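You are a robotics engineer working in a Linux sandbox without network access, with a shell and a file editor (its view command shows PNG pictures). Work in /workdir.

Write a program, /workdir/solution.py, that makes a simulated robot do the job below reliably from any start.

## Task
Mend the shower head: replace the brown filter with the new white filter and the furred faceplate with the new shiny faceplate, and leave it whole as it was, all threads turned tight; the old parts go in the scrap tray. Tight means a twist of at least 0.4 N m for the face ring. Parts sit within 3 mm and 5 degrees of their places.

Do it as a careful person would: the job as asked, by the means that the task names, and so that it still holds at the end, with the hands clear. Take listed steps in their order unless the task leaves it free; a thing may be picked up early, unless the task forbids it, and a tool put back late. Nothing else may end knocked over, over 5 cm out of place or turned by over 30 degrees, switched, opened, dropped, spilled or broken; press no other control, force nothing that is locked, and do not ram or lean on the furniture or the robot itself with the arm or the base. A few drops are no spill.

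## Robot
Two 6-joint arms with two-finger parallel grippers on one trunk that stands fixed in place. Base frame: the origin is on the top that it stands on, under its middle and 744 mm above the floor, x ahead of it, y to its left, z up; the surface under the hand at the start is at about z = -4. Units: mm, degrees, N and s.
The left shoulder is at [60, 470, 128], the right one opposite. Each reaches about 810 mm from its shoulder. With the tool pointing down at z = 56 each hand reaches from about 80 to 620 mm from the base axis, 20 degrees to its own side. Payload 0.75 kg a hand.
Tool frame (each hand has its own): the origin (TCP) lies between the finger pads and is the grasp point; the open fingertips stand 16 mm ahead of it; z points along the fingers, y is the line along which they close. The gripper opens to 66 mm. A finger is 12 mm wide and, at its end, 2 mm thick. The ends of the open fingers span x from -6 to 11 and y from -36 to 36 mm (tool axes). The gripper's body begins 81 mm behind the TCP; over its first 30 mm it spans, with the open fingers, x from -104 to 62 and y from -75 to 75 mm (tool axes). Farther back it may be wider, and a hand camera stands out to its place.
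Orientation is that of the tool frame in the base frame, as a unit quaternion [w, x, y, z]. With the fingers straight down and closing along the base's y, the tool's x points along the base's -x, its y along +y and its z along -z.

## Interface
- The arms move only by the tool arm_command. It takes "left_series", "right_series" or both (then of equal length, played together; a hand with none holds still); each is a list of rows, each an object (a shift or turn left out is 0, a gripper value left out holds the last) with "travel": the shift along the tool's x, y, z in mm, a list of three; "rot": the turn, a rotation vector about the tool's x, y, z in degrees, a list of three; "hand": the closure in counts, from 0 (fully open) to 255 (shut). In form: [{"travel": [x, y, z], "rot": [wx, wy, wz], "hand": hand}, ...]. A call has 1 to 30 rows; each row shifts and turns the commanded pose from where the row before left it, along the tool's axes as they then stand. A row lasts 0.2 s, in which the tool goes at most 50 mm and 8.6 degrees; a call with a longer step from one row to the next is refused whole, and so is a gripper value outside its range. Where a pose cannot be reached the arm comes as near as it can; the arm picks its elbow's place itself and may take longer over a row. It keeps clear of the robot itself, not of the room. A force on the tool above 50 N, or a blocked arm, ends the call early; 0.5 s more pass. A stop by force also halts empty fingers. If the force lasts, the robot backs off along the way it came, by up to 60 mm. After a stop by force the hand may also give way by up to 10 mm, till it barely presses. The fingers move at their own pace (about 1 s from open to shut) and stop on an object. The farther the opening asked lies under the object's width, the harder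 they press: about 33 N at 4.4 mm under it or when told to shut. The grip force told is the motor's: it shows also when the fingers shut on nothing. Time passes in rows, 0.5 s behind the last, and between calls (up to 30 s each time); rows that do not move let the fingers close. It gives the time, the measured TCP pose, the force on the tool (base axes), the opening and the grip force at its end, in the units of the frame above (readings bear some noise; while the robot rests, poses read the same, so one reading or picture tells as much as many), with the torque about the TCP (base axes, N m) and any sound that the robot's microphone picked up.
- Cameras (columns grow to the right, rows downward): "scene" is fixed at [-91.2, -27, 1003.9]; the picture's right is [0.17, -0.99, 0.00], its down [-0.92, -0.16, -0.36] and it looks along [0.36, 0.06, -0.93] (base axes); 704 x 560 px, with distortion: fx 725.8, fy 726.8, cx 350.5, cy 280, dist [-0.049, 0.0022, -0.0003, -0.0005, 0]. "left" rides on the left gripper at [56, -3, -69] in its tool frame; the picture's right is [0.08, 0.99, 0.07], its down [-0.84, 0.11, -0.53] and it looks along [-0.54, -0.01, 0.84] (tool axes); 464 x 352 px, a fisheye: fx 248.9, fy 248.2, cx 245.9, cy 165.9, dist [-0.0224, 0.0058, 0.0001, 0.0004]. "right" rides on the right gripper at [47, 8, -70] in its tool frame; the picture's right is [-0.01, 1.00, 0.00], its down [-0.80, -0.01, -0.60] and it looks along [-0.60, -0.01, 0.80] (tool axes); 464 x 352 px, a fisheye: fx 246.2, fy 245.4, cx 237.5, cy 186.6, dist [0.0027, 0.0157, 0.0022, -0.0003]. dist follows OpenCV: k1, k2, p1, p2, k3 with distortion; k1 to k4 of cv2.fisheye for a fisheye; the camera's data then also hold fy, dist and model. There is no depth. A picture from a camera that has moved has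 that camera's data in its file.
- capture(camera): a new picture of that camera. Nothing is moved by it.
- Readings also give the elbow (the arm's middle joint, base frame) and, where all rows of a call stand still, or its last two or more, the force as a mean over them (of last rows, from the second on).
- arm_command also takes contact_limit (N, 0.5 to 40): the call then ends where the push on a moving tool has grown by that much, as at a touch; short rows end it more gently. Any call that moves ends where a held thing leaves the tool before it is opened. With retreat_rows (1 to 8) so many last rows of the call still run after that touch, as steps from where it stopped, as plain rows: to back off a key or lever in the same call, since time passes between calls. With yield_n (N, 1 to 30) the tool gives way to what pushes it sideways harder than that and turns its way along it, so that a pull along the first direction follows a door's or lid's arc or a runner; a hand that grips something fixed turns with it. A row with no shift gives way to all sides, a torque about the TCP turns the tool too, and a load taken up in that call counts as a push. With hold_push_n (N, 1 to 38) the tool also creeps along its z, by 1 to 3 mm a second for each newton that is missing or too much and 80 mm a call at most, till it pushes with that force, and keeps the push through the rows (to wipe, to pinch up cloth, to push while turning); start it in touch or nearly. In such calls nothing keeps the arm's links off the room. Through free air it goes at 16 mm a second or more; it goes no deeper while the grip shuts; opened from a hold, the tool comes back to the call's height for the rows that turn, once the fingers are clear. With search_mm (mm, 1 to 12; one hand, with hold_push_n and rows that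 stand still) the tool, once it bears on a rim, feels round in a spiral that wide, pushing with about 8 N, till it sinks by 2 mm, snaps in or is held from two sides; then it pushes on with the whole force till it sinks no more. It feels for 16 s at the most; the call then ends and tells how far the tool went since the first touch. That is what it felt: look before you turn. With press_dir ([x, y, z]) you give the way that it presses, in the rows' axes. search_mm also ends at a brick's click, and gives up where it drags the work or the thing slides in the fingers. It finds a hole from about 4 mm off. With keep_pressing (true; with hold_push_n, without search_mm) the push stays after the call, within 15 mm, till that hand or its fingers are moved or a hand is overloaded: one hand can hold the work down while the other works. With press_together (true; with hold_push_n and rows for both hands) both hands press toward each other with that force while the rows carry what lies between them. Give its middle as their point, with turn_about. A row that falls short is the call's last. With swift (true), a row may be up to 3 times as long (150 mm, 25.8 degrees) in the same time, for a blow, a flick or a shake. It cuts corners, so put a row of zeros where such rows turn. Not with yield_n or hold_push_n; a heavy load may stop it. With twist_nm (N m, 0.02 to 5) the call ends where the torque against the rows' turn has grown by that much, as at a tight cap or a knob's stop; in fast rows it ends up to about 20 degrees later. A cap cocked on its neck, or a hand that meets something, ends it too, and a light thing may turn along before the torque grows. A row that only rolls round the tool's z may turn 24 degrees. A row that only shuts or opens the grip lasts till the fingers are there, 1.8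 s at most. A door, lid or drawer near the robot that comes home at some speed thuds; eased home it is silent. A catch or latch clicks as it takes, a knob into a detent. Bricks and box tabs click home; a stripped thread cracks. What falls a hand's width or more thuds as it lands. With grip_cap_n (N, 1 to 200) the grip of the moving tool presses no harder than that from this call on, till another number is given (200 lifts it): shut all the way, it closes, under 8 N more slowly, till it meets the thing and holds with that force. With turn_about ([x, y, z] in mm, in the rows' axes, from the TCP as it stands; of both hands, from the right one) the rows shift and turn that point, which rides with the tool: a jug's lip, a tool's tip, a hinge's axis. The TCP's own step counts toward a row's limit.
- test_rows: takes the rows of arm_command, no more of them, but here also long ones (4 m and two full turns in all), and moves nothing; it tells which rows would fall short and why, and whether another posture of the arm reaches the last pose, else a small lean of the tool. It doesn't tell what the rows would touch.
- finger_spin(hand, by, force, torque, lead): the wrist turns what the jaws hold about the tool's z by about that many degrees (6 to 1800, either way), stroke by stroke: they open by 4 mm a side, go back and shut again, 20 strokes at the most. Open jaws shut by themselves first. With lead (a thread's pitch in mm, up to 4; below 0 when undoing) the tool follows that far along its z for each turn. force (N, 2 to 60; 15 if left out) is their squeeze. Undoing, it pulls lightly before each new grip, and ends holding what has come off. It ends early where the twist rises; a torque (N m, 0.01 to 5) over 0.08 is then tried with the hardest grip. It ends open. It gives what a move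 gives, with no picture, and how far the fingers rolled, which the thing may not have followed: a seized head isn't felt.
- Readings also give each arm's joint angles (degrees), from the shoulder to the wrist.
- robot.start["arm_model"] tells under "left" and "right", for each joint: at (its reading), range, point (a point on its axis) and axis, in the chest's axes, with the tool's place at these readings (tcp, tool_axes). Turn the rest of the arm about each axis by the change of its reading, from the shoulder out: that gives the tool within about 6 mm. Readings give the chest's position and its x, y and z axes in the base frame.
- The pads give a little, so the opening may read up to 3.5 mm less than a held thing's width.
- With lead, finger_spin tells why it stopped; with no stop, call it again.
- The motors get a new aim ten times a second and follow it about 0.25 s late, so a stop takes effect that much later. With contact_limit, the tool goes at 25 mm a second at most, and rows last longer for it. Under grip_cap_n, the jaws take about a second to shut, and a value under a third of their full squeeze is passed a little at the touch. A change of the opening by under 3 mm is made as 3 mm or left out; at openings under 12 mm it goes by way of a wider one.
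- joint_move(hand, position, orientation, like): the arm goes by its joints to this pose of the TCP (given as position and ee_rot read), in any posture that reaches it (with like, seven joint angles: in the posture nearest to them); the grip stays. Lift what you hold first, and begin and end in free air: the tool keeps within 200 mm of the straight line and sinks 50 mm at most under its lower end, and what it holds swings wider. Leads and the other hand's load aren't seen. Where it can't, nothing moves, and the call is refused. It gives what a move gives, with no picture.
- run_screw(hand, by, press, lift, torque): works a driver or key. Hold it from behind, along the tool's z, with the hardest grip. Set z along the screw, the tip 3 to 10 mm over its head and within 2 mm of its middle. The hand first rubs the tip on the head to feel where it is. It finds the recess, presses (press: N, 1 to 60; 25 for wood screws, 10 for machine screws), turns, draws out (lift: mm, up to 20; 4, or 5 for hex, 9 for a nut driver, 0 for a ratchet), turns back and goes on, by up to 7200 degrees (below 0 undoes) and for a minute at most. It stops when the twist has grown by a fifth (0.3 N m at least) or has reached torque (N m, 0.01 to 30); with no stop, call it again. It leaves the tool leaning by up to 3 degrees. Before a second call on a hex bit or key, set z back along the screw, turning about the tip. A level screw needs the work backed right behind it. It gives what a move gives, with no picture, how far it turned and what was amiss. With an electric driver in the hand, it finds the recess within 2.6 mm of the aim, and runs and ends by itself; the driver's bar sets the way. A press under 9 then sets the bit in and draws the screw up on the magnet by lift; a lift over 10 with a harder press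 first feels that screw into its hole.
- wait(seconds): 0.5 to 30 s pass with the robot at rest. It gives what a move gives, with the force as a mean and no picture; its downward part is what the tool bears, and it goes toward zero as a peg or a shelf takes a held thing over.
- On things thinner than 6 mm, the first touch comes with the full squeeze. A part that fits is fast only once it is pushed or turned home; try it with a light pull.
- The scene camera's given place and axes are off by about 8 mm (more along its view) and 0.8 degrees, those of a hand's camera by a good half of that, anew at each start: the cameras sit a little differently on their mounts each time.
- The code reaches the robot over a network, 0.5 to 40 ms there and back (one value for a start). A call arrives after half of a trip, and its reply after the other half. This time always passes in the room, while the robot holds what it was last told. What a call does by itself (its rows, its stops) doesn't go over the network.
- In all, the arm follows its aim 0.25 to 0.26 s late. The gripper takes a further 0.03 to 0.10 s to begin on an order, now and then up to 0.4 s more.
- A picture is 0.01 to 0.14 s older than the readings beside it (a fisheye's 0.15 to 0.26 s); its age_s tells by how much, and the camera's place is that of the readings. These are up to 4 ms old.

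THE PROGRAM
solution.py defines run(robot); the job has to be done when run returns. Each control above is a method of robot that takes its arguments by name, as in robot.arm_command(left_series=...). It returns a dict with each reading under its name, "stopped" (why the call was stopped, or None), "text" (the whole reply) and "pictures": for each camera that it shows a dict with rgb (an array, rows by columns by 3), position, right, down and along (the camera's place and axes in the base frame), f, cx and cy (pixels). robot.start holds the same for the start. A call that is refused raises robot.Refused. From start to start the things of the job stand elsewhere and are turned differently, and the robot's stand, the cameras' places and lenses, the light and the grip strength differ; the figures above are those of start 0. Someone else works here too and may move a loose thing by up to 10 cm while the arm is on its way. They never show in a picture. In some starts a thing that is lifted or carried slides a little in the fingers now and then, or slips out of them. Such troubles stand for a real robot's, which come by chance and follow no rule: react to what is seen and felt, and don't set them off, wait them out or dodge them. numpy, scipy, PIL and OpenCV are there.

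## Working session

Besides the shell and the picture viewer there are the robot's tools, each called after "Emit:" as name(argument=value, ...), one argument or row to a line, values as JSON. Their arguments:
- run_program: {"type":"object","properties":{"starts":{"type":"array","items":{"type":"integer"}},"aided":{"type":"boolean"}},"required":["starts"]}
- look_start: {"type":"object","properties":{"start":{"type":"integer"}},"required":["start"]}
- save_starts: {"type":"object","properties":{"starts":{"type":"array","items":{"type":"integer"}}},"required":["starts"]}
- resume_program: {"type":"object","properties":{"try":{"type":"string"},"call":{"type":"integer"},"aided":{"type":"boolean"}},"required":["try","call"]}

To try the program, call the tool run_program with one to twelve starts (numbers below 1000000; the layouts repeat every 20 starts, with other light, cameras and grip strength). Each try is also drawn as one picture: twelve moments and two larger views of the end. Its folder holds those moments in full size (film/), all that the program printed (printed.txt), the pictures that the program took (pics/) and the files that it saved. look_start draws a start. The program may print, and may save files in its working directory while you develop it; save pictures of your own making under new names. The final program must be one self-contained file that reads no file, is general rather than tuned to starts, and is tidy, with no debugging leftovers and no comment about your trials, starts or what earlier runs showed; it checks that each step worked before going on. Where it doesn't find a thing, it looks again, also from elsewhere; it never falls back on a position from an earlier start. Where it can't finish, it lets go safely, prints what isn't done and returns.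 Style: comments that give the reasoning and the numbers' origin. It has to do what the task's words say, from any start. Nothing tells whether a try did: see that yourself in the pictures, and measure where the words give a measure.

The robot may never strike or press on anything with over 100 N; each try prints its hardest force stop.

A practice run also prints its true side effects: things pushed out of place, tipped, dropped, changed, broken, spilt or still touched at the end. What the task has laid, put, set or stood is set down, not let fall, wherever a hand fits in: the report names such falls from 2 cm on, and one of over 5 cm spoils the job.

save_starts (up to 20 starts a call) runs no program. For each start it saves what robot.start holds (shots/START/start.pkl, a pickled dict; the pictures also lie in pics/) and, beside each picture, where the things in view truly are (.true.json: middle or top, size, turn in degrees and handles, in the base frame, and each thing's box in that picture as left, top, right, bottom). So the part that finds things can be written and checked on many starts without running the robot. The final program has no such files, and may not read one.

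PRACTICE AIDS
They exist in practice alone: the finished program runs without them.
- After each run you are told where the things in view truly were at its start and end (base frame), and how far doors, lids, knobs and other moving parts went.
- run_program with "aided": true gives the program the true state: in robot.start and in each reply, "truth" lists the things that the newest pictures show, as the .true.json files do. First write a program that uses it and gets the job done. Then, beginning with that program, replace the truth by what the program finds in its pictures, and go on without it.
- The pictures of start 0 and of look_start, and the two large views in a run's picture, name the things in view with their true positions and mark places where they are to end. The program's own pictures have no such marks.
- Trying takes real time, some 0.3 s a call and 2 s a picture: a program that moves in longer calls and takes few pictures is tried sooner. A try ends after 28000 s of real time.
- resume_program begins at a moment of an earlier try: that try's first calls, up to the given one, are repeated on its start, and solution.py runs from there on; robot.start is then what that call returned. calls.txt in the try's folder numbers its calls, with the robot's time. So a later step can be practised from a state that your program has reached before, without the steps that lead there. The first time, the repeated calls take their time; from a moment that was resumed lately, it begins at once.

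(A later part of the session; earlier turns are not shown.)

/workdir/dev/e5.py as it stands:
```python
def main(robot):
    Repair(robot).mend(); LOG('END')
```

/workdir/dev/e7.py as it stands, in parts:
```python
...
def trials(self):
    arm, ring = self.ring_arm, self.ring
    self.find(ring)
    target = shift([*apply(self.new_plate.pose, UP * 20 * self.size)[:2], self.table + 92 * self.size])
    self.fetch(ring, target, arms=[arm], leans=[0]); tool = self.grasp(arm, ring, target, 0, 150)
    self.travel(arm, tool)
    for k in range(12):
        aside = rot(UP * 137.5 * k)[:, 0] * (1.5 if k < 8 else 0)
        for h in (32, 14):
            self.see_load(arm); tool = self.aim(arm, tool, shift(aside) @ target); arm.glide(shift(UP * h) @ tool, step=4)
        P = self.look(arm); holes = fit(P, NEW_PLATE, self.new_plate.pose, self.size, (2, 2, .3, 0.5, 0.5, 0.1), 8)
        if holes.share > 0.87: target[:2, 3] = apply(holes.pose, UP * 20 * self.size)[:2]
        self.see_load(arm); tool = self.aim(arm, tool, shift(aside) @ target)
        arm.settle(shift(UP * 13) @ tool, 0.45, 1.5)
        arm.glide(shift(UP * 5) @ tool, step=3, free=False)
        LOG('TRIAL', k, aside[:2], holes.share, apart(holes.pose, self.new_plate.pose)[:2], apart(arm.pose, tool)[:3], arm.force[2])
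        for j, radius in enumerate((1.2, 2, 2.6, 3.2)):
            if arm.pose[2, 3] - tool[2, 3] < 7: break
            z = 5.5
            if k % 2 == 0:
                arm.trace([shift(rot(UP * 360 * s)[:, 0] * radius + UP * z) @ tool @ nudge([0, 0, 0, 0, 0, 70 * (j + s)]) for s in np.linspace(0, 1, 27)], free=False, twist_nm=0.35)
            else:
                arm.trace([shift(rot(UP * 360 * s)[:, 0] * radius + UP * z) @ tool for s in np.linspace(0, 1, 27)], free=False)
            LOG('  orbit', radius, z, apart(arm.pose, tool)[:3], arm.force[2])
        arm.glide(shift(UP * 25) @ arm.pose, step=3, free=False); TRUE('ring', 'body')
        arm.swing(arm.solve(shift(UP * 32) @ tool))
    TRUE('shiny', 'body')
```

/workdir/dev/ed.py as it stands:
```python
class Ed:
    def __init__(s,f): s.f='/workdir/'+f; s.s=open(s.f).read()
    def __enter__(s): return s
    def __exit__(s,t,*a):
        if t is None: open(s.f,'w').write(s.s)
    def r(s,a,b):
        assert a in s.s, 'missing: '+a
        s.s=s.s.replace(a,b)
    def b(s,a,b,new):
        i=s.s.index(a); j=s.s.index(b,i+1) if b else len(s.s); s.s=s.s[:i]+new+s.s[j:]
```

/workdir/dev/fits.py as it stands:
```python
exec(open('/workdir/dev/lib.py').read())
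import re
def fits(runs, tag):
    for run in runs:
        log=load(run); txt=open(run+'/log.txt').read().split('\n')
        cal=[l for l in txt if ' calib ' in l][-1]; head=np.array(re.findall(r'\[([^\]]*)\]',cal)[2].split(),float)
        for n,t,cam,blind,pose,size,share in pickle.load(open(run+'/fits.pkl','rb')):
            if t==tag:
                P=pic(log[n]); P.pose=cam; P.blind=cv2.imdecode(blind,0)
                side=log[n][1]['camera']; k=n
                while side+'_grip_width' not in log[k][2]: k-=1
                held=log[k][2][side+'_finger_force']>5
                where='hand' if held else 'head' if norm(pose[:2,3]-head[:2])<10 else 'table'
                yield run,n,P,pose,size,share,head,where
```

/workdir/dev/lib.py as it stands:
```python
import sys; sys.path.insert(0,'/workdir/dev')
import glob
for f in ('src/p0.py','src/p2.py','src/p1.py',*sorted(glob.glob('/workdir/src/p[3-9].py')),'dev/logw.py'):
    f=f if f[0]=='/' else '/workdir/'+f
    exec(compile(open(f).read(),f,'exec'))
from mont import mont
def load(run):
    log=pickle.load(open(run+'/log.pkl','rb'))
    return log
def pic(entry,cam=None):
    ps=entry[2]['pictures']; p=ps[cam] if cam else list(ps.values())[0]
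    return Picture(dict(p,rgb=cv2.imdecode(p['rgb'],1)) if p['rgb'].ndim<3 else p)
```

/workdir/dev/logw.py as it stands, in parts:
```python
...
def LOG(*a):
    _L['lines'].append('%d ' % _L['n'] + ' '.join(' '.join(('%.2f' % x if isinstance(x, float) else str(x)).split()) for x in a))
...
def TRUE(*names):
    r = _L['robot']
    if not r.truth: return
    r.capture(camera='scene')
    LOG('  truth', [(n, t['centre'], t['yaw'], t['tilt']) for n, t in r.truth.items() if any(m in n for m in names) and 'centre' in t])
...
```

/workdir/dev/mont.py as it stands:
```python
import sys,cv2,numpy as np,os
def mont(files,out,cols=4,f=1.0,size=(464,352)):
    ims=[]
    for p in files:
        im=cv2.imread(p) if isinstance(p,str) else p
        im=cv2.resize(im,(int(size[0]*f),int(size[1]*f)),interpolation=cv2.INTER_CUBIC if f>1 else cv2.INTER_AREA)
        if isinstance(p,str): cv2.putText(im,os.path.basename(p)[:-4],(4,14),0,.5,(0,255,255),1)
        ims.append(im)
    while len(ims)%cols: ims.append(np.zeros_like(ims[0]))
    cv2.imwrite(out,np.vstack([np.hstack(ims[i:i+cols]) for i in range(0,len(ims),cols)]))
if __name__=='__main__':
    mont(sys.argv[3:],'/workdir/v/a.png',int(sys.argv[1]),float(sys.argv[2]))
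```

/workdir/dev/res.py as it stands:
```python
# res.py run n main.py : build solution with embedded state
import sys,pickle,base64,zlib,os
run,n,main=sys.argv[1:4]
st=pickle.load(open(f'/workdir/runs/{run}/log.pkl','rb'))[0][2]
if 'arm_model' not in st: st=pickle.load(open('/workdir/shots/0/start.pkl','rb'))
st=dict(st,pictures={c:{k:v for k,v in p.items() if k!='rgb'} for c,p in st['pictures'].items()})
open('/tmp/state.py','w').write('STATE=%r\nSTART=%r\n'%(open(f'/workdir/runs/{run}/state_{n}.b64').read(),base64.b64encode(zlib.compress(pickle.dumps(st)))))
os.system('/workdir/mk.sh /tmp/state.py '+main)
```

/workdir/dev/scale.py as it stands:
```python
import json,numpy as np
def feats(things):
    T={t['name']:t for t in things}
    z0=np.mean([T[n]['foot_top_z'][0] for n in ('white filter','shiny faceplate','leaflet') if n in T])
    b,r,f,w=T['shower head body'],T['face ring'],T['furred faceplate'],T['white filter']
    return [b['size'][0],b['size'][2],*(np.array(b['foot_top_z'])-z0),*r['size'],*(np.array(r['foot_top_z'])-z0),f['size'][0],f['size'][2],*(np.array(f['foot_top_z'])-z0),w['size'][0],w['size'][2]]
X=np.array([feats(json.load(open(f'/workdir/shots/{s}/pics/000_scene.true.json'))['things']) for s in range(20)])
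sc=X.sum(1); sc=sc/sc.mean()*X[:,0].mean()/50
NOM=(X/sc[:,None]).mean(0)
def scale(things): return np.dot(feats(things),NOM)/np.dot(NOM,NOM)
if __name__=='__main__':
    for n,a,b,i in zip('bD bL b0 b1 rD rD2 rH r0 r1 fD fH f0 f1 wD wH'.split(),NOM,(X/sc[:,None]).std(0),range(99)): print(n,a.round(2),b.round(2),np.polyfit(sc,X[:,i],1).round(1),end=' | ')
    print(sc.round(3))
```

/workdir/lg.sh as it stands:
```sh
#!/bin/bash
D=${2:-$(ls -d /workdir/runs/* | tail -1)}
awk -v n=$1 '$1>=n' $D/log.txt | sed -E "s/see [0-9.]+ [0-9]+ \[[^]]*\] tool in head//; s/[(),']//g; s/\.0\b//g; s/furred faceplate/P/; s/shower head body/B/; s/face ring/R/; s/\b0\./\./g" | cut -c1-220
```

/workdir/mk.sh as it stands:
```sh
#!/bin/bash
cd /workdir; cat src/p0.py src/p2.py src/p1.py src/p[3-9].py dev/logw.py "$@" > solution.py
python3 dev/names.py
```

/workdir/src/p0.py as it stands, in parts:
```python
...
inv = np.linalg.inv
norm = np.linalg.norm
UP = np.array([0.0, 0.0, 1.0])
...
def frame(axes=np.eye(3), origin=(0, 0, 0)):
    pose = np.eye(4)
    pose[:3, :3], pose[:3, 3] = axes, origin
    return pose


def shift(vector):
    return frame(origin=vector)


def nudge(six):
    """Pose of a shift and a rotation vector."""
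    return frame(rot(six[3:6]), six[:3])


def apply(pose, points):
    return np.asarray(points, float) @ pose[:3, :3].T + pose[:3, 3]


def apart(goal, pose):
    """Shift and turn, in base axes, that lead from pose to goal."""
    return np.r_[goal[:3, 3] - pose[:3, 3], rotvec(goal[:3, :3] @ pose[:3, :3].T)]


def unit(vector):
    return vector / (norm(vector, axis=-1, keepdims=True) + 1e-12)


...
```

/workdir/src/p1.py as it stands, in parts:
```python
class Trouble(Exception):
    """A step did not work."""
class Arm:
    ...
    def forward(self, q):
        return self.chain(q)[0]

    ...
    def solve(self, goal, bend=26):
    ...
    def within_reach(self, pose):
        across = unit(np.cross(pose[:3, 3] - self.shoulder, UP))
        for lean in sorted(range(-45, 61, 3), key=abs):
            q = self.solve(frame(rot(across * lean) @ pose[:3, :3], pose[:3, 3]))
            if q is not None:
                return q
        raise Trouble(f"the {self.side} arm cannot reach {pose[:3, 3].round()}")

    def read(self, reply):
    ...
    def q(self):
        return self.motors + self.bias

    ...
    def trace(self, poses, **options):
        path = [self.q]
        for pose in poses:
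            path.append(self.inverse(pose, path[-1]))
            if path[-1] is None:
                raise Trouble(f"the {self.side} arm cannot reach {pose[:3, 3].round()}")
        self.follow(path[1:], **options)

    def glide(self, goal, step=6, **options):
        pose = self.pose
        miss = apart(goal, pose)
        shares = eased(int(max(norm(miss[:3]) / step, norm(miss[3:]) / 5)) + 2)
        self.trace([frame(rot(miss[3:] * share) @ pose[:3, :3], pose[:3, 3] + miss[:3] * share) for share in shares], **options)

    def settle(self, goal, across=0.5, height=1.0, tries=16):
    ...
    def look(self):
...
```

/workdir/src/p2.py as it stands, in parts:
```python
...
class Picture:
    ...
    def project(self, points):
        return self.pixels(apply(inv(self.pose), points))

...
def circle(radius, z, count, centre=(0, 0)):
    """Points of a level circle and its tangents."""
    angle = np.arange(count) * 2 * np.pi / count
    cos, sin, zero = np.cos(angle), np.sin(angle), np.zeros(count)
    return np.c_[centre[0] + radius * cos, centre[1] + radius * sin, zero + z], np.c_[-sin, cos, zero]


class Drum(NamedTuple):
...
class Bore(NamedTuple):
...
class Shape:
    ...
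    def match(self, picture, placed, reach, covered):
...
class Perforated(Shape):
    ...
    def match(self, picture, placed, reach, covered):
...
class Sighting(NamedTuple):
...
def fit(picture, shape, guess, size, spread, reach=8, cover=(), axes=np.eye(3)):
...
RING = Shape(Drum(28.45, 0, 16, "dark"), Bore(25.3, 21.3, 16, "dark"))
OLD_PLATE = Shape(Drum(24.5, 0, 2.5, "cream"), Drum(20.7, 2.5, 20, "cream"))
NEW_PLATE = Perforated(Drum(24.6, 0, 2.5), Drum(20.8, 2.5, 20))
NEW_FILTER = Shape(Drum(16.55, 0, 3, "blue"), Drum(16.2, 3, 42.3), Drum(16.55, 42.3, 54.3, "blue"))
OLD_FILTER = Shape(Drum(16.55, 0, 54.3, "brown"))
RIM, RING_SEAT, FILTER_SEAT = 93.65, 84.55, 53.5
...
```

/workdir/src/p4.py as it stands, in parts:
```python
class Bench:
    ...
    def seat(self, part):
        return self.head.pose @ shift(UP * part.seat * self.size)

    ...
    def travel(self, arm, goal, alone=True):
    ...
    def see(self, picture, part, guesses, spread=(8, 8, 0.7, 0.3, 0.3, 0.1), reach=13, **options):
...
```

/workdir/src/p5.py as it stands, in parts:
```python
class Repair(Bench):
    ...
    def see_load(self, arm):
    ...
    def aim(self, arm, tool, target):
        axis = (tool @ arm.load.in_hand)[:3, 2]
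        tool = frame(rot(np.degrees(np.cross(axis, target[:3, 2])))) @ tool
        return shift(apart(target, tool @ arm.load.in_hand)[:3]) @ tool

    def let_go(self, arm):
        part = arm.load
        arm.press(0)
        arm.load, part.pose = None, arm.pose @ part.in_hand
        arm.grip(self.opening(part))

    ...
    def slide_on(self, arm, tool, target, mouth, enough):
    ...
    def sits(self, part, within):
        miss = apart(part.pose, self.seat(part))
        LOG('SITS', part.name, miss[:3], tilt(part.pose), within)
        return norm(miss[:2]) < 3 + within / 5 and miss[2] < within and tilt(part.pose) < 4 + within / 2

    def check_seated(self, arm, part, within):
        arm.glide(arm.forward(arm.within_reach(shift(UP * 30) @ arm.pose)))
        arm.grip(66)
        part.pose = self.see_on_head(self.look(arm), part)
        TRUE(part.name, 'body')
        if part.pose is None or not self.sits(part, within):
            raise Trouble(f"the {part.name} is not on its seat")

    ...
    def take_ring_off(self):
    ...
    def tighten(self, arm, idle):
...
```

View /workdir/v/a.png

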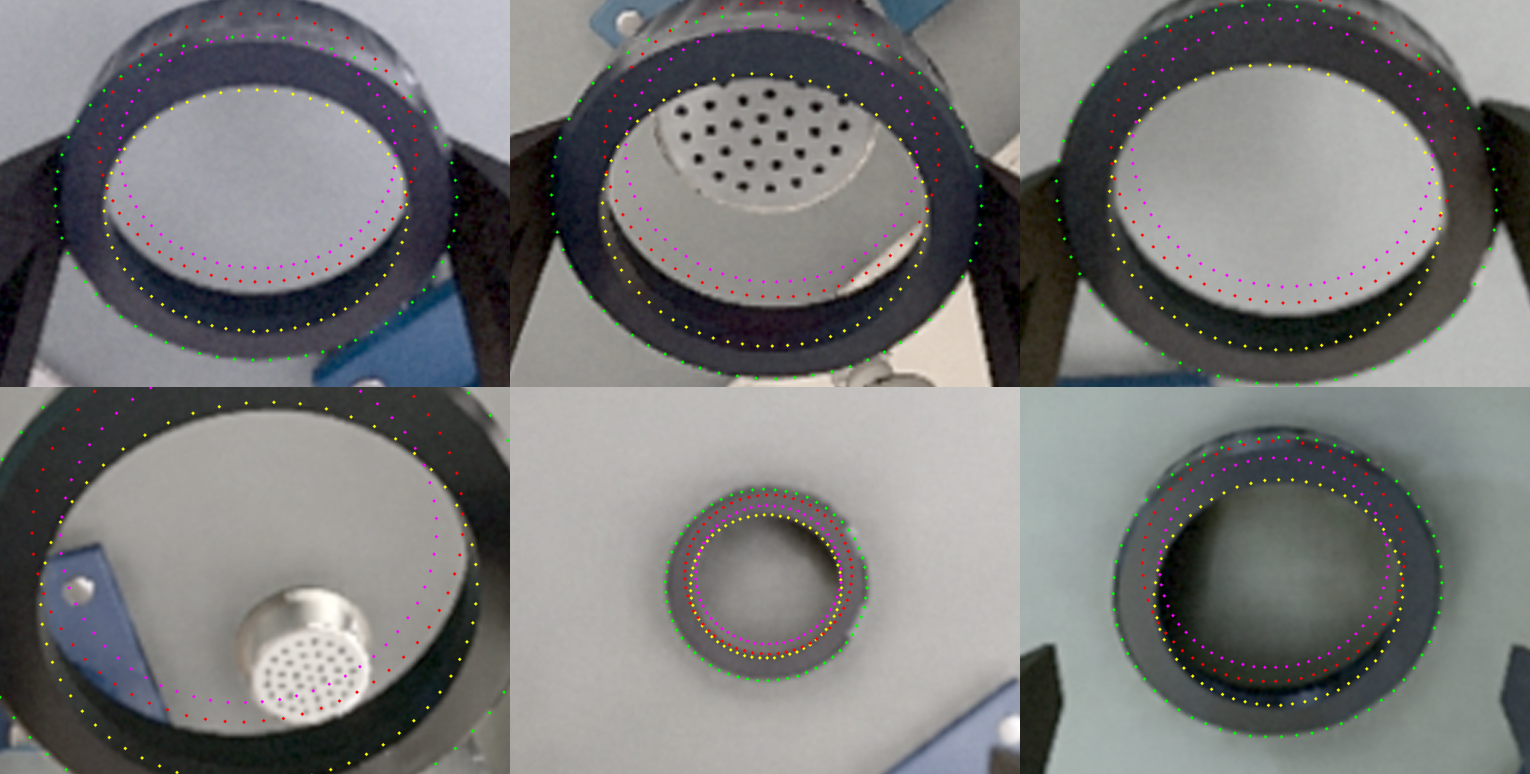

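```bash
cd /workdir && python3 dev/scale.py; cat > dev/bore.py <<'EOF'
exec(open('/workdir/dev/fits.py').read())
data=[d for d in fits(sorted(glob.glob('runs/01[34]*')),'face ring') if d[7]=='hand' and d[5]>.8]
print(len(data))
S=Shape(Drum(28.45,0,16,'dark'),Bore(27.5,21.1,16,'dark')); obs=[]
for run,n,P,pose,size,share,head,where in data:
    s=fit(P,S,pose,size,(2,2,2,1,1,.1),5); sc=np.diag([size]*3+[1])
    pts,nm,tg,ex=S.match(P,s.pose@sc,3,lambda p:np.zeros(len(p),bool)); r=norm(pts[:,:2],axis=1)
    kind=2*(r<28)+(pts[:,2]<1); k=(pts[:,2]<1)|(pts[:,2]>15)
    obs.append((P,s.pose,size,unit(pts[k]*[1,1,0]),kind[k],nm[k],tg[k],s.share))
print(np.mean([o[-1] for o in obs]))
def res(p,show=False):
    out=[];xs=[]
    for P,pose,size,d,kind,nm,tg,_ in obs:
        pts=(d*p[:4][kind][:,None]+UP*np.r_[16,p[4],16,p[5]][kind][:,None])*size
        f=lambda x:((P.project(apply(pose@nudge(x),pts))-tg)*nm).sum(1)
        m=f(np.zeros(6)); J=np.transpose([(f(.01*e)-m)/.01 for e in np.eye(6)]); x=np.zeros(6)
        for _ in range(4):
            w=1/(1+((m+J@x)/.6)**2); x=-np.linalg.solve((J.T*w)@J+np.eye(6)*.05,(J.T*w)@m)
        out.append(m+J@x); xs.append(x)
    if show: print(np.mean(xs,0),np.std(np.concatenate(out)),np.mean(np.abs(np.concatenate(out))<1))
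    return np.concatenate(out)
p=np.array([28.45,28.45,21.1,27.5,0,0]); res(p,1)
r=least_squares(res,p,loss='cauchy',f_scale=.6); print(r.x); res(r.x,1)
r=least_squares(lambda q:res(np.r_[q[0],q[0],q[1],q[2],0,q[3]]),[28.4,21,27,0],loss='cauchy',f_scale=.6); q=r.x; print(q); res(np.r_[q[0],q[0],q[1],q[2],0,q[3]],1)
EOF
python3 dev/bore.py
```

```text
bD 50.0 0.26 [49.7  0.3] | bL 85.58 0.22 [86.3 -0.7] | b0 8.12 0.42 [8.1 0. ] | b1 93.66 0.27 [93.4  0.2] | rD 58.38 0.29 [57.7  0.7] | rD2 57.0 0.32 [57.5 -0.5] | rH 15.99 0.25 [16.6 -0.6] | r0 84.57 0.27 [86.3 -1.7] | r1 100.66 0.27 [101.3  -0.7] | fD 49.34 0.33 [48.1  1.2] | fH 20.1 0.29 [18.8  1.3] | f0 93.66 0.27 [93.4  0.2] | f1 113.85 0.29 [115.8  -1.9] | wD 34.32 0.29 [33.   1.3] | wH 54.32 0.28 [53.5  0.8] | [0.962 0.923 0.957 1.017 0.959 1.043 0.948 0.952 1.016 1.062 1.061 0.994
 0.949 0.982 0.936 1.016 1.048 0.936 0.943 0.994]
43
0.8706929189620851
[-0.01  0.01 -0.02  0.03  0.06 -0.  ] 0.6537967855490953 0.8898003828274542
[28.11 28.63 21.26 25.04  1.66  2.9 ]
[0.   0.13 0.73 0.25 0.12 0.02] 0.5893151230333731 0.9291769209734755
[31.07 23.21 27.22  2.29]
[-0.02 -1.3  -5.61  0.34  0.1  -0.  ] 0.5695907251787133 0.9384741591468416
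```

```bash
cd /workdir && sed -i '/^r=least/d' dev/bore.py && cat >> dev/bore.py <<'EOF'
r=least_squares(lambda q:res(np.r_[28.45,28.45,q[0],25.2,0,q[1]]),[21,2],loss='cauchy',f_scale=.6); q=r.x; print(q); res(np.r_[28.45,28.45,q[0],25.2,0,q[1]],1)
EOF
python3 dev/bore.py
```

```text
43
0.8706929189620851
[-0.01  0.01 -0.02  0.03  0.06 -0.  ] 0.6537967855490953 0.8898003828274542
[21.4   3.01]
[-0.    0.04  0.17  0.32  0.11  0.01] 0.572166234453392 0.9289034727919059
```

```bash
cd /workdir && python3 - <<'EOF'
import sys; sys.path.insert(0,'dev')
from ed import Ed
with Ed('src/p2.py') as e:
    e.r('''    low_radius: float
    high_radius: float
''','''    low_radius: float
    low: float
    high_radius: float
''')
    e.r("(self.low_radius, 0)","(self.low_radius, self.low)")
    e.r('Bore(25.3, 21.3, 16, "dark")','Bore(25.2, 3, 21.4, 16, "dark")')
EOF
cat > dev/fp2.py <<'EOF'
exec(open('/workdir/dev/fits.py').read())
SH={'face ring':RING,'furred faceplate':OLD_PLATE,'shiny faceplate':NEW_PLATE,'brown filter':OLD_FILTER,'white filter':NEW_FILTER}
import shutil
open('runs/020_start8/log.txt','a').write([l for l in open('runs/017_start8/log.txt') if ' calib ' in l][-1])
for tag in sys.argv[2:]:
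  S=SH[tag]; rows=[]
  for run,n,P,pose,size,share,head,where in fits(sorted(glob.glob(sys.argv[1])),tag):
    if where!='hand' or ('020' in run and n>61): continue
    y=P.pose[:3,0]; z=-pose[:3,2]; y=unit(y-z*(y@z)); ax=np.transpose([np.cross(y,z),y,z]); T=frame(ax,apply(pose,UP*(8 if S.height<30 else 48)))
    out=[]
    for turn in (0,15,-15,30,-30):
        for slide in (0,5):
            s=fit(P,S,T@nudge([0,0,slide,0,turn,0])@inv(T)@pose,size,(3,1.5,3,1.5,4,.1),13,(),axes=ax); out.append(s)
    t=out[0]; bad=[s for s in out if norm(apart(s.pose,t.pose))>4]
    b=max(bad,key=lambda s:s.score) if bad else Sighting(pose,0,0)
    rows.append((b.score/t.score,run[5:],n,round(t.share,2),t.count,apart(t.pose,pose),round(b.share,2),b.count,apart(b.pose,t.pose)))
  print(tag,len(rows),np.sort([r[3] for r in rows])[:6])
  for r in sorted(rows,key=lambda r:-r[0])[:5]: print('  %.2f'%r[0],*r[1:])
EOF
python3 dev/fp2.py 'runs/0[12][0346]_start[1-9]*' 'face ring' 'furred faceplate' 'shiny faceplate' 'brown filter' 'white filter' 2>&1 | tail -32
```

```text
face ring 68 [0.58 0.73 0.77 0.78 0.8  0.8 ]
  0.69 013_start4 377 0.82 75 [-0.17 -0.01  0.04  0.7   0.47  0.01] 0.66 62 [-0.21  0.01 -0.77 -3.12 -2.6  -0.09]
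  0.48 014_start5 136 0.87 83 [ 0.02 -0.2   0.6  -2.28 -0.13  0.01] 0.61 54 [ 0.1   0.42 -1.31  4.39 -0.33  0.  ]
  0.48 016_start8 127 0.88 84 [-0.05 -0.17  0.45 -1.28 -0.27  0.01] 0.59 57 [ 0.07  0.62 -1.81  6.18  0.5  -0.03]
  0.41 014_start9 309 0.86 82 [0.01 0.08 0.42 1.74 0.9  0.01] 0.55 53 [ 0.58 -0.9  -2.75 -8.87 -5.91 -0.16]
  0.40 013_start4 149 0.97 87 [-0.05 -0.05 -0.04  0.58 -0.02 -0.  ] 0.57 54 [ 0.67 -0.42 -1.36 -2.8  -3.77 -0.01]
Traceback (most recent call last):
  File "/workdir/dev/fp2.py", line 16, in <module>
    rows.append((b.score/t.score,run[5:],n,round(t.share,2),t.count,apart(t.pose,pose),round(b.share,2),b.count,apart(b.pose,t.pose)))
                 ~~~~~~~^~~~~~~~
ZeroDivisionError: float division by zero
```

```bash
cd /workdir && sed -i 's|b.score/t.score|b.score/max(t.score,1)|' dev/fp2.py && python3 dev/fp2.py 'runs/0[12][0346]_start[1-9]*' 'furred faceplate' 'shiny faceplate' 'brown filter' 'white filter' 2>&1 | tail -32
```

```text
furred faceplate 34 [0. 0. 0. 0. 0. 0.]
  1.32 014_start7 127 0.53 28 [-0.18 -0.24 -0.11 -0.13 -0.45  0.  ] 0.58 32 [-0.45 -0.1  -0.34  4.98 -4.44  0.07]
  1.13 013_start1 160 0.91 32 [-0.04 -0.12 -0.11 -0.54 -0.1  -0.  ] 0.97 35 [  0.1   -0.36   1.17 -12.66  -2.65  -0.  ]
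  1.07 014_start8 163 0.97 37 [ 0.04  0.04  0.06  0.39 -0.18 -0.  ] 1.0 39 [-0.25 -0.31  0.21 -3.24  2.68  0.03]
  1.06 013_start1 162 0.97 34 [ 0.05 -0.22 -0.35 -0.8  -0.25 -0.  ] 0.97 36 [-0.05  0.6   0.38  6.    1.74 -0.  ]
  1.04 014_start9 153 0.95 36 [-0.04 -0.11  0.04  1.12  0.77  0.01] 0.97 37 [ -0.46  -0.93   3.59 -27.01 -14.93  -0.3 ]
shiny faceplate 30 [1. 1. 1. 1. 1. 1.]
  0.35 016_start8 286 1.0 74 [-0.   -0.01  0.02  0.   -0.   -0.03] 0.57 42 [  5.54   9.9    1.51  26.04 -14.36  -0.69]
  0.35 016_start8 288 1.0 74 [ 0.02 -0.01 -0.   -0.02 -0.05 -0.03] 0.57 42 [  5.53   9.95   1.32  26.08 -14.39   0.16]
  0.33 016_start8 290 1.0 74 [ 0.01 -0.01  0.   -0.02 -0.03 -0.03] 0.55 41 [  5.55   9.92   1.35  26.01 -14.46   0.14]
  0.29 014_start8 289 1.0 72 [-0.21 -0.32  0.62  0.05  0.02  0.03] 0.53 38 [  5.59  10.12   2.11  26.81 -14.76   0.03]
  0.27 014_start8 287 1.0 72 [-0.22 -0.32  0.63  0.03  0.02  0.03] 0.51 37 [  5.67  10.06   1.53  25.98 -14.76   0.31]
brown filter 20 [0.88 0.88 0.89 0.9  0.9  0.9 ]
  0.90 013_start3 206 0.89 42 [-0.62  1.32  2.04 -0.64 -0.19  0.  ] 0.82 40 [ 1.49 -2.02  1.22 -4.6  -2.92  0.03]
  0.80 013_start2 210 0.88 44 [-0.11  1.22  1.31 -1.8  -0.12  0.04] 0.74 40 [ 0.12  0.21 -1.48  7.44  1.55 -0.37]
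  0.66 014_start6 190 0.92 45 [-1.05  0.85  1.94 -1.28 -1.36  0.01] 0.71 36 [-2.75  2.48 -0.96  5.98  6.9  -0.15]
  0.66 014_start11 196 0.94 48 [-1.06  0.95  1.89 -0.44 -0.41 -0.  ] 0.74 37 [ 0.19 -0.44 -2.32  2.34  3.06 -0.02]
  0.65 014_start5 202 0.88 45 [-0.53  0.84  1.8  -1.01 -0.18  0.  ] 0.68 36 [-0.8   2.7  -1.18  6.23  2.26  0.07]
white filter 30 [0.79 0.81 0.81 0.81 0.83 0.83]
  0.83 016_start8 236 0.81 34 [-0.16  0.15 -0.06  0.18  0.26 -0.  ] 0.93 26 [ 6.46 12.29  1.49 15.04 -8.41 -0.06]
  0.79 014_start8 241 0.83 35 [-0.41 -1.06  2.06 -0.12 -0.22  0.  ] 0.93 26 [ 5.93 11.43  1.34 14.06 -7.69  0.25]
  0.79 014_start9 224 0.83 35 [-0.25 -1.24  2.07  0.13 -0.28 -0.01] 0.93 26 [ 10.11  14.8    3.25  17.83 -11.24  -0.04]
  0.79 016_start8 238 0.83 35 [-0.01  0.01 -0.01  0.01  0.02 -0.  ] 0.93 26 [ 6.33 12.39  1.7  15.21 -8.34  0.01]
  0.76 014_start8 243 0.83 35 [-0.54 -0.82  2.07  0.19 -0.07 -0.  ] 0.93 25 [ 6.04 11.35  1.3  13.92 -7.86 -0.01]
```

```bash
cd /workdir && cat > /tmp/t.py <<'EOF'
exec(open('/workdir/dev/fits.py').read())
ims=[]
for run,n,P,pose,size,share,head,where in fits(sorted(glob.glob('runs/01[346]*')),'furred faceplate'):
    if where=='hand':
        s=fit(P,OLD_PLATE,pose,size,(3,3,3,2,2,.1),13)
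        print(run[5:],n,round(share,2),round(s.share,2),end=' | ')
        if s.share<.7: ims.append(glob.glob(run+'/fit_%04d_furred*'%n)[0])
mont(ims[:8],'v/a.png',4,.8)
EOF
python3 /tmp/t.py
```

```text
013_start1 119 0.91 0.0 | 013_start1 160 0.94 0.91 | 013_start1 162 0.87 0.97 | 013_start2 132 1.0 0.51 | 013_start2 163 0.87 1.0 | 013_start2 165 0.89 1.0 | 013_start3 130 0.95 0.0 | 013_start3 162 0.93 0.9 | 013_start3 164 0.97 0.97 | 013_start4 141 0.94 0.13 | 013_start4 178 0.83 1.0 | 013_start4 180 0.72 1.0 | 014_start1 122 0.94 0.0 | 014_start10 125 0.93 0.0 | 014_start11 127 1.0 0.0 | 014_start11 156 0.96 1.0 | 014_start11 158 0.96 1.0 | 014_start5 130 0.9 0.14 | 014_start5 164 0.84 0.97 | 014_start5 166 0.78 1.0 | 014_start6 120 0.93 0.0 | 014_start6 149 0.98 0.97 | 014_start6 151 1.0 1.0 | 014_start7 127 0.92 0.53 | 014_start7 158 0.98 0.97 | 014_start7 160 0.98 1.0 | 014_start8 129 0.96 0.0 | 014_start8 161 0.71 0.97 | 014_start8 163 0.68 0.97 | 014_start9 124 0.88 0.0 | 014_start9 153 0.9 0.95 | 014_start9 155 0.9 1.0 | 016_start8 154 1.0 1.0 | 016_start8 157 1.0 1.0 | 
```

View /workdir/v/a.png

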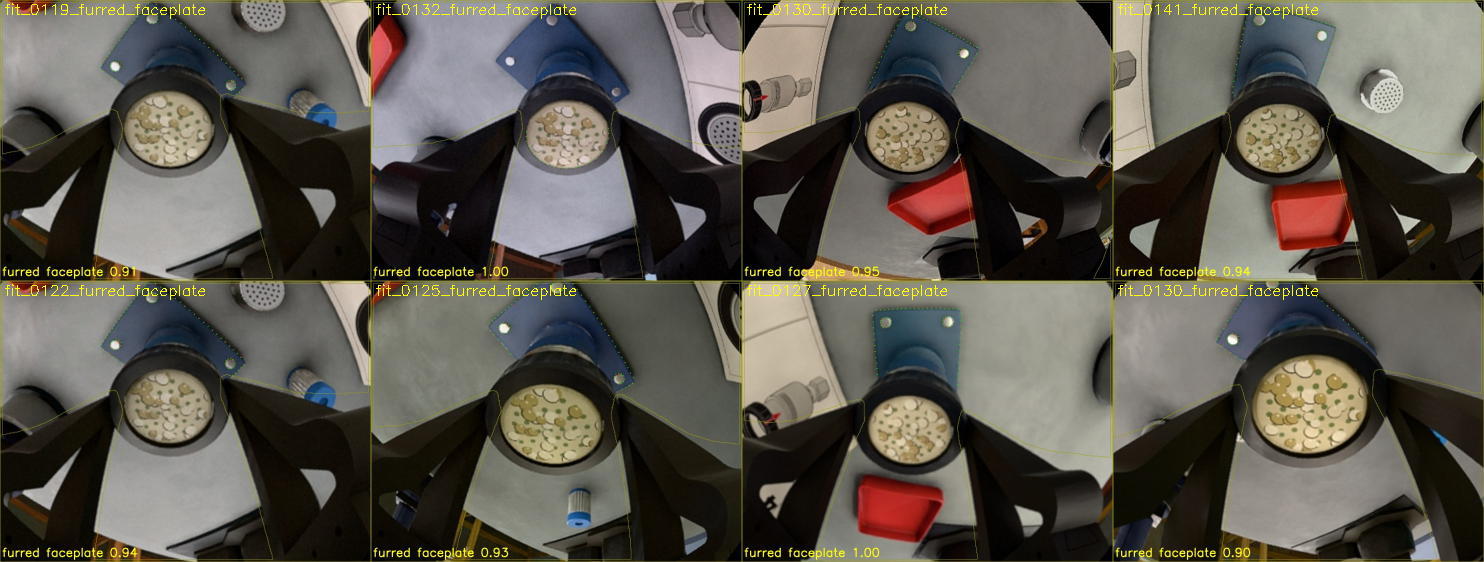

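```bash
cd /workdir && python3 - <<'EOF'
import sys; sys.path.insert(0,'dev')
from ed import Ed
with Ed('src/p4.py') as e:
    e.r("seen.score > best.score:","seen.score > 1.15 * best.score:")
EOF
sed -i 's/(1.5 if k < 8 else 0)/(1.5 if k > 3 else 0)/' dev/e7.py; python3 dev/res.py 017_start8 344 dev/e7.py
```

```text
(no output)
```

Emit:
resume_program(
  try="017_start8",
  call=344,
  aided=true,
)

```text
start 8: the program ran to its end; ended at 1050 s after 212 calls; force stops 0; side effects: sh ring is still touched; picture: runs/021_start8/film.png
truly, at the start (base frame, mm): white filter middle [96.0, 6.0, 22.0], turned -99.0 degrees; shiny faceplate middle [108.0, -262.0, 5.0], turned 129.0 degrees; face ring middle [241.0, -11.0, 88.0], turned -103.0 degrees; furred faceplate middle [241.0, -11.0, 100.0], turned -103.0 degrees; scrap top [269.0, 243.0, -2.0], turned -136.0 degrees; leaflet middle [496.0, -155.0, 120.0], turned -93.0 degrees; shower head body middle [241.0, -11.0, 46.0], turned -103.0 degrees; scrap tray middle [269.0, 243.0, 8.0], turned -136.0 degrees
truly, at the end (base frame, mm): shiny faceplate middle [243.0, -10.0, 100.0], turned -109.0 degrees; face ring middle [245.0, -9.0, 133.0], turned 39.0 degrees; brown filter middle [247.0, 220.0, 26.0], turned -87.0 degrees; furred faceplate middle [295.0, 266.0, 8.0], turned -19.0 degrees; scrap top [269.0, 243.0, -2.0], turned -136.0 degrees; shower head body middle [241.0, -10.0, 46.0], turned -104.0 degrees; scrap tray middle [269.0, 243.0, 8.0], turned -136.0 degrees; leaflet middle [496.0, -155.0, 120.0], turned -93.0 degrees
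```

```bash
cd /workdir && ./lg.sh 0 | grep -v "see R"; ./lg.sh 0 | grep "see R" | awk '{printf "%s ",$4}'
```

```text
1 plan R 2.00 right .00
12 closed R -.58
16 stand .97 72 [ 1.4 -.11 .12]
33 TRIAL 0 [. .] 1.00 [-.63 -1.09] [-.03 -.27 4.85] 2.97
35 truth [R [243 -9 131] 39 5 B [241 -11 46] -103 0]
45 TRIAL 1 [-. .] 1.00 [-.83 -1.13] [3.2 .96 9.18] 10.58
46 orbit 1.20 5.50 [ .91 -.26 9.86] 1.75
47 orbit 2 5.50 [2.4 .75 9.47] 1.34
48 orbit 2.60 5.50 [1.41 .35 4.97] -1.74
50 truth [R [242 -9 126] 40 1 B [241 -10 46] -103 0]
58 TRIAL 2 [ . -.] 1.00 [-.31 -1.12] [.04 .48 4.56] 2.14
60 truth [R [241 -10 125] 40 1 B [241 -10 46] -103 0]
74 TRIAL 3 [. .] 1.00 [-.56 -1.11] [3.43 .98 9.57] 10.19
75 orbit 1.20 5.50 [ 2.23 .57 10.06] 1.33
76 orbit 2 5.50 [2.83 .37 9.85] 1.51
77 orbit 2.60 5.50 [1.04 .38 5.85] -2.30
79 truth [R [242 -9 126] 40 1 B [241 -10 46] -102 0]
91 TRIAL 4 [-1.48 -.26] 1.00 [-.27 -.94] [ .52 -.43 10.02] 5.64
92 orbit 1.20 5.50 [ 1.42 -.33 5.8 ] -2.25
94 truth [R [241 -10 127] -30 3 B [241 -10 46] -103 0]
104 TRIAL 5 [ 1.27 -.81] 1.00 [-1.47 -1.48] [-.27 .5 9.72] 4.45
105 orbit 1.20 5.50 [ 1.24 -.18 5.44] -2.00
107 truth [R [243 -11 127] 40 1 B [241 -11 46] -103 0]
122 TRIAL 6 [-.39 1.45] 1.00 [ .56 -2.52] [.97 .68 9.95] 3.10
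123 orbit 1.20 5.50 [2.06 .46 7.82] 1.04
124 orbit 2 5.50 [ 1.87 -.23 5.72] .41
126 truth [R [244 -10 127] -100 5 B [241 -11 46] -103 0]
136 TRIAL 7 [-.69 -1.33] 1.00 [ .51 -2.11] [3.05 1.78 9.63] 10.01
137 orbit 1.20 5.50 [.36 .36 9.81] .88
138 orbit 2 5.50 [1.35 .86 9.61] 1.63
139 orbit 2.60 5.50 [1.46 .87 5.42] -2.26
141 truth [R [243 -12 127] 40 1 B [241 -11 46] -103 0]
154 TRIAL 8 [1.41 .51] 1.00 [ .62 -3.02] [-.24 .67 9.06] 9.52
155 orbit 1.20 5.50 [.36 .57 5.27] -2.47
157 truth [R [243 -11 126] -30 4 B [241 -11 46] -103 0]
172 TRIAL 9 [-1.39 .57] 1.00 [ .93 -1.95] [ .94 1.54 10.16] 6.63
173 orbit 1.20 5.50 [ .94 .63 10.13] 1.31
174 orbit 2 5.50 [ 2.34 .33 10.34] 3.47
175 orbit 2.60 5.50 [2.34 .23 6.55] -2.05
177 truth [R [243 -11 127] 38 1 B [241 -10 46] -103 0]
190 TRIAL 10 [ .63 -1.36] 1.00 [ .88 -1.38] [-.32 .11 10.13] 3.31
191 orbit 1.20 5.50 [-1.53 2.11 11.62] 2.72
192 orbit 2 5.50 [ .96 1.51 12.02] 3.61
193 orbit 2.60 5.50 [.97 .8 6.81] .18
195 truth [R [243 -12 128] -171 10 B [241 -10 46] -104 0]
208 TRIAL 11 [.45 1.43] 1.00 [ .82 -1.84] [-.21 -.71 4.53] 2.92
210 truth [R [244 -9 130] 39 6 B [241 -10 46] -104 0]
212 truth [shiny faceplate [243 -10 100] -109 0 B [241 -10 46] -104 0]
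.73 .78 .73 .84 .75 .53 .76 .78 .72 .74 .72 .74 .73 .73 .75 .69 .68 .78 .73 .78 .73 .71 .74 .79 .72 .72 .78 .73 .75 .70 .77 .77 .77 .76 .71 .83 .74 .70 .51 .55 
```

```bash
cd /workdir && ./lg.sh 0 | grep "see R" | awk '$4<.66' ; ./lg.sh 190 | grep "see R"; python3 - <<'EOF'
import sys,cv2; sys.path.insert(0,'dev')
from mont import mont
import glob,numpy as np
fs=sorted(glob.glob('runs/021_start8/fit_*face*')); fs=fs[3:6]+fs[-3:]; print(fs)
mont([(255*(cv2.imread(f)[100:510,180:720]/255.)**.6).astype(np.uint8) for f in fs],'v/a.png',3,1.1)
EOF
```

```text
21 see R .53 37 [-1.01 .25 -5.95 2.54 -3.42 -.02]
203 see R .51 38 [-.66 .31 -4.91 3.54 -4.27 -.07]
203 see R .55 40 [-.77 .29 -5.21 3.36 -4.28 -.06]
198 see R .74 70 [ .15 .47 -.04 .26 -.04 -.02]
200 see R .70 66 [ .14 .2 -.17 .31 -.2 -.01]
203 see R .51 38 [-.66 .31 -4.91 3.54 -4.27 -.07]
203 see R .55 40 [-.77 .29 -5.21 3.36 -4.28 -.06]
['runs/021_start8/fit_0016_face_ring.jpg', 'runs/021_start8/fit_0018_face_ring.jpg', 'runs/021_start8/fit_0021_face_ring.jpg', 'runs/021_start8/fit_0198_face_ring.jpg', 'runs/021_start8/fit_0200_face_ring.jpg', 'runs/021_start8/fit_0203_face_ring.jpg']
```

View /workdir/v/a.png

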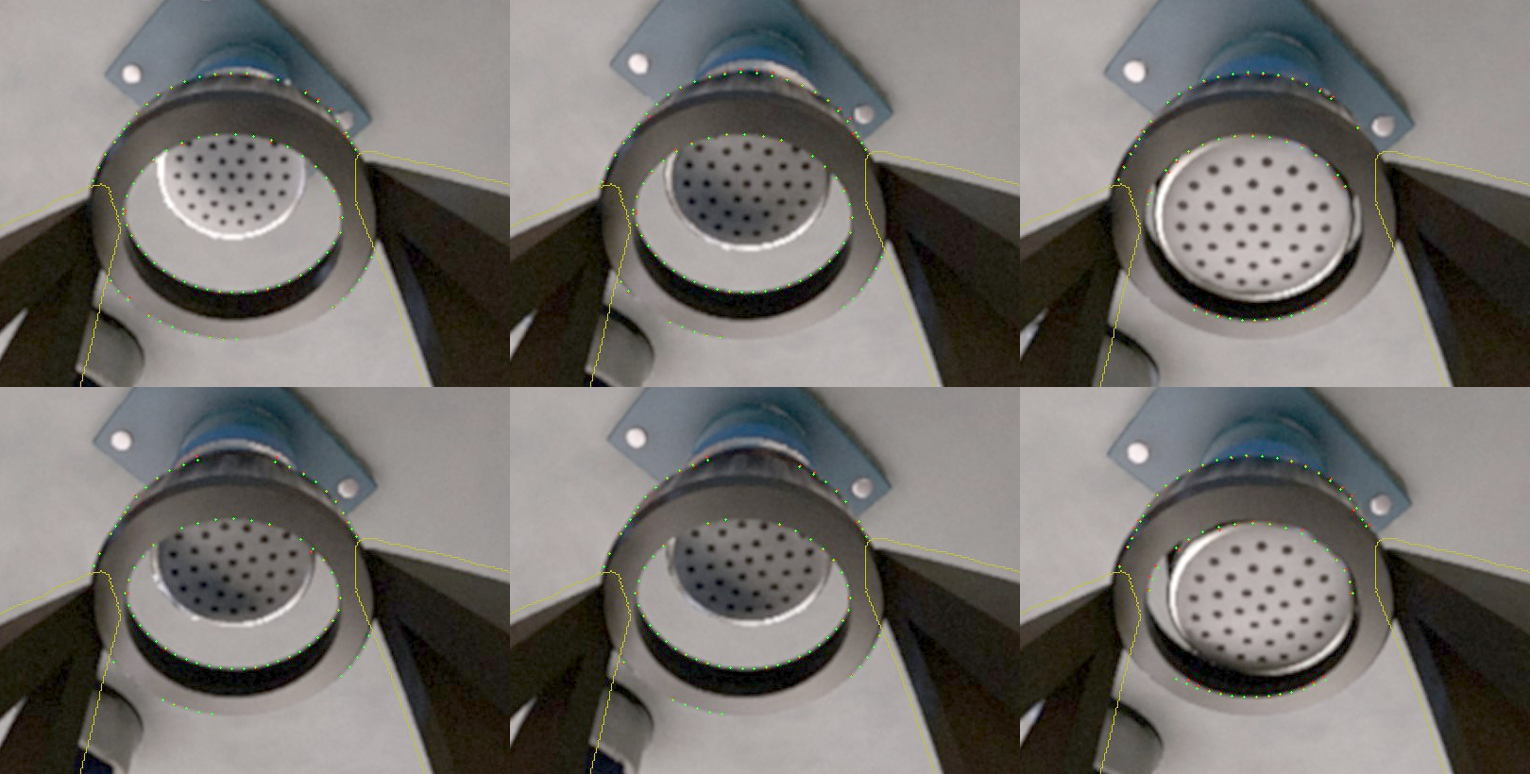

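```bash
cd /workdir && python3 - <<'EOF'
import sys; sys.path.insert(0,'dev')
from ed import Ed
with Ed('src/p2.py') as e:
    e.r('''            found.append((points[through], -tangents[through]))
''','''            shown = through | ((eye[2] - z) * (z - other_z) > 0)
            found.append((points[shown], (tangents * np.where(through, -1, 1)[:, None])[shown]))
''')
EOF
grep ' calib ' runs/017_start8/log.txt | tail -1 >> runs/021_start8/log.txt
sed -i "/^open('runs.020/d; s/,13,(),axes=ax/,13,[(OLD_PLATE,shift(head+UP*RIM*size))]*(tag=='face ring'),axes=ax/; s/if where!='hand' or/if where!='hand' or ('021' in run and n in (21,203)) or/" dev/fp2.py
python3 dev/fp2.py 'runs/0[12][01346]_start[1-9]*' 'face ring'; cat > /tmp/t.py <<'EOF'
exec(open('/workdir/dev/fits.py').read())
prev=None
for run,n,P,pose,size,share,head,where in fits(['runs/021_start8'],'face ring'):
    if prev is not None and where=='hand':
        s=fit(P,RING,P.pose@prev,size,(3,3,3,4,4,.1),13,[(OLD_PLATE,shift(head+UP*RIM*size))]); print(n,round(s.share,2),apart(s.pose,P.pose@prev)[2].round(1),end=' | ')
        pose=s.pose
    if where=='hand': prev=inv(P.pose)@pose
EOF
python3 /tmp/t.py; python3 dev/fp.py 'runs/01[34]*' | grep ring
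```

```text
face ring 102 [0.64 0.65 0.65 0.65 0.66 0.66]
  0.72 020_start8 23 0.69 68 [ 0.3   0.26  1.04  2.3  -3.34  0.01] 0.59 58 [-0.55 -0.24 -0.65 -2.35  4.24  0.07]
  0.68 021_start8 148 0.76 77 [ 0.1  -0.06  0.29 -0.2  -0.22 -0.01] 0.62 64 [-0.45 -0.27 -0.5  -1.68  3.62  0.02]
  0.62 014_start9 309 0.67 80 [0.   0.14 0.57 1.87 1.   0.01] 0.54 65 [ 0.17 -0.42 -1.37 -3.55 -2.   -0.02]
  0.56 021_start8 16 0.83 100 [ 0.07  0.03  0.24  0.15 -0.14  0.  ] 0.61 73 [-2.5  -1.43 -1.67  2.8  -4.2  -0.01]
  0.43 021_start8 42 0.77 79 [ 0.04 -0.07  0.37 -0.41  0.07 -0.  ] 0.63 41 [ -5.5   -2.82 -13.98 -12.8   21.4   -0.08]
18 0.76 0.4 | 21 0.74 0.1 | 37 0.78 -0.2 | 39 0.81 0.1 | 42 0.77 -0.0 | 52 0.76 0.0 | 54 0.75 0.0 | 57 0.81 -0.1 | 62 0.77 0.1 | 64 0.78 -0.0 | 67 0.78 -0.1 | 81 0.73 0.1 | 83 0.73 0.1 | 86 0.83 -0.1 | 96 0.76 0.1 | 98 0.8 -0.1 | 101 0.75 -0.0 | 109 0.76 0.1 | 111 0.77 -0.0 | 114 0.82 -0.1 | 129 0.78 0.1 | 131 0.75 -0.1 | 134 0.82 0.0 | 143 0.77 0.0 | 145 0.78 -0.0 | 148 0.75 0.1 | 159 0.78 -2.4 | 161 0.78 -0.2 | 164 0.78 0.1 | 179 0.77 -0.0 | 181 0.76 0.1 | 184 0.84 -0.1 | 198 0.77 0.1 | 200 0.76 0.0 | 203 0.78 0.2 | 203 0.78 0.0 | ('face ring', 'TRUE hand') 28 [0.62 0.65 0.67 0.68] 0.75
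('face ring', 'TRUE head') 67 [0.62 0.64 0.67 0.7 ] 0.85
('face ring', 'TRUE table') 11 [0.58 0.64 0.71 0.71] 0.74
('face ring', 'false on brown filter') 33 [0.22 0.22 0.22 0.24]
('face ring', 'false on furred faceplate') 35 [0.22 0.23 0.24 0.25]
('face ring', 'false on shiny faceplate') 8 [0.21 0.25 0.25 0.26]
('face ring', 'false on white filter') 18 [0.16 0.17 0.18 0.26]
('face ring', 'half off') 11 [0.14 0.16 0.22 0.33]
```

```bash
cd /workdir && python3 - <<'EOF'
import sys; sys.path.insert(0,'dev')
from ed import Ed
with Ed('src/p2.py') as e:
    e.r('''    enough = 0.5

    def __init__(self, *pieces):
        self.pieces = pieces
''','''    def __init__(self, *pieces, enough=0.5):
        self.pieces, self.enough = pieces, enough
''')
    e.r("    enough = 0.87\n","")
    e.r('Drum(20.8, 2.5, 20))\nNEW_F','Drum(20.8, 2.5, 20), enough=0.87)\nNEW_F')
    e.r('21.4, 16, "dark"))','21.4, 16, "dark"), enough=0.4)')
with Ed('src/p1.py') as e:
    e.r('''    def correct(self, offset):''','''    def feel_down(self, goal, slack):
        """Lower the tool to goal; where it is held up by more than slack, circle ever wider till it sinks."""
        self.glide(goal, step=3, free=False)
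        for radius in (1.2, 2, 2.6, 3.2):
            height = self.pose[2, 3] - goal[2, 3]
            if height > slack:
                self.trace([shift(point) @ goal for point in circle(radius, height - 4.5, 27)[0]], free=False)
                self.glide(goal, step=3, free=False)
                LOG('  orbit', radius, height, apart(self.pose, goal)[:3])
        return self.pose[2, 3] - goal[2, 3] < slack

    def correct(self, offset):''')
with Ed('src/p5.py') as e:
    e.b('    def slide_on(','    def sits(','''    def slide_on(self, arm, tool, target, mouth, enough):
        self.travel(arm, tool)
        for _ in range(4):
            for height in (mouth + 22, mouth + 7, mouth + 5):
                picture = self.see_load(arm)
                if arm.load is self.ring:
                    plate = fit(picture, NEW_PLATE, self.new_plate.pose, self.size, (2, 2, 0.3, 0.5, 0.5, 0.1))
                    if plate.share > NEW_PLATE.enough:
                        target = shift([*plate.pose[:2, 3], target[2, 3]])
                tool = self.aim(arm, tool, target)
                arm.glide(arm.forward(arm.within_reach(shift(UP * height) @ tool)), step=8)
            arm.settle(shift(UP * (mouth + 5)) @ tool, 0.45, 1.5)
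            done = all(arm.feel_down(shift(UP * height) @ tool, max(3, enough - height)) for height in [*np.arange(mouth - 4.5, 2, -10), -1])
            LOG('  slid', arm.load.name, done, apart(arm.pose, tool)[:3], apart(target, self.seat(arm.load))[:2])
            if done:
                return
            TRUE(arm.load.name, 'body')
            arm.glide(shift(UP * (mouth + 22)) @ tool, step=4, free=False)
        raise Trouble(f"the {arm.load.name} does not go onto its seat")

''')
    e.r('''        seen = self.see(self.look(arm), part, guesses, (3, 1.5, 3, 1.5, 4, 0.1), axes=arm.pose[:3, :3])
''','''        seen = self.see(picture, part, guesses, (3, 1.5, 3, 1.5, 4, 0.1), axes=arm.pose[:3, :3])
''')
    e.r('''        part = arm.load
        guesses =''','''        part, picture = arm.load, self.look(arm)
        guesses =''')
    e.r('''        part.in_hand = inv(arm.pose) @ seen
''','''        part.in_hand = inv(arm.pose) @ seen
        return picture
''')
    e.r('''            target = shift([*apply(self.new_plate.pose, UP * 20 * self.size)[:2], self.table + 92 * self.size])
''','''            target = shift(apply(self.head.pose, UP * 92 * self.size))
''')
    e.r("target, 21.7 * self.size, 5)","target, 9 * self.size, 6)")
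    e.r('''        else:
            raise Trouble("the face ring does not get tight")
        self.let_go(arm)
        self.check_seated(arm, ring, 15)
        if not self.sits(ring, 2.5):
            self.take_ring_off()
            raise Trouble("the face ring got tight above its seat")
''','''        self.let_go(arm)
        self.check_seated(arm, ring, 15)
        if not (tight and self.sits(ring, 2.5)):
            self.take_ring_off()
            raise Trouble("the face ring did not get tight on its seat")
''')
    e.r('''            elif self.tighten(arm, np.median(idle)):
                break
''','''            elif self.tighten(arm, np.median(idle)):
                tight = True
                break
''')
    e.r("idle = [0.15]","idle, tight = [0.15], False")
EOF
./mk.sh dev/e5.py
```

```text
undefined STATE restore
undefined START Fake
```

Emit:
run_program(
  starts=[1],
  aided=true,
)

```text
start 1: the program ran to its end; ended at 1175 s after 550 calls; force stops 0; side effects: none; picture: runs/022_start1/film.png
truly, at the start (base frame, mm): white filter middle [258.0, -183.0, 16.0], turned -73.0 degrees; shiny faceplate middle [276.0, -79.0, 0.0], turned 134.0 degrees; face ring middle [183.0, -72.0, 76.0], turned -86.0 degrees; furred faceplate middle [183.0, -72.0, 86.0], turned -86.0 degrees; scrap top [216.0, 146.0, -5.0], turned -90.0 degrees; leaflet middle [435.0, -48.0, 123.0], turned -90.0 degrees; shower head body middle [183.0, -72.0, 38.0], turned -86.0 degrees; scrap tray middle [216.0, 146.0, 6.0], turned -90.0 degrees
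truly, at the end (base frame, mm): shiny faceplate middle [183.0, -72.0, 86.0], turned -161.0 degrees; face ring middle [183.0, -72.0, 76.0], turned -157.0 degrees; brown filter middle [218.0, 109.0, 20.0], turned -74.0 degrees; furred faceplate middle [218.0, 177.0, 4.0], turned -89.0 degrees; scrap top [216.0, 144.0, -5.0], turned -90.0 degrees; scrap tray middle [216.0, 144.0, 6.0], turned -90.0 degrees; shower head body middle [183.0, -72.0, 38.0], turned -89.0 degrees; leaflet middle [435.0, -48.0, 123.0], turned -90.0 degrees
Could not screw the face ring tight: the face ring does not go onto its seat
The shower head is mended.
```

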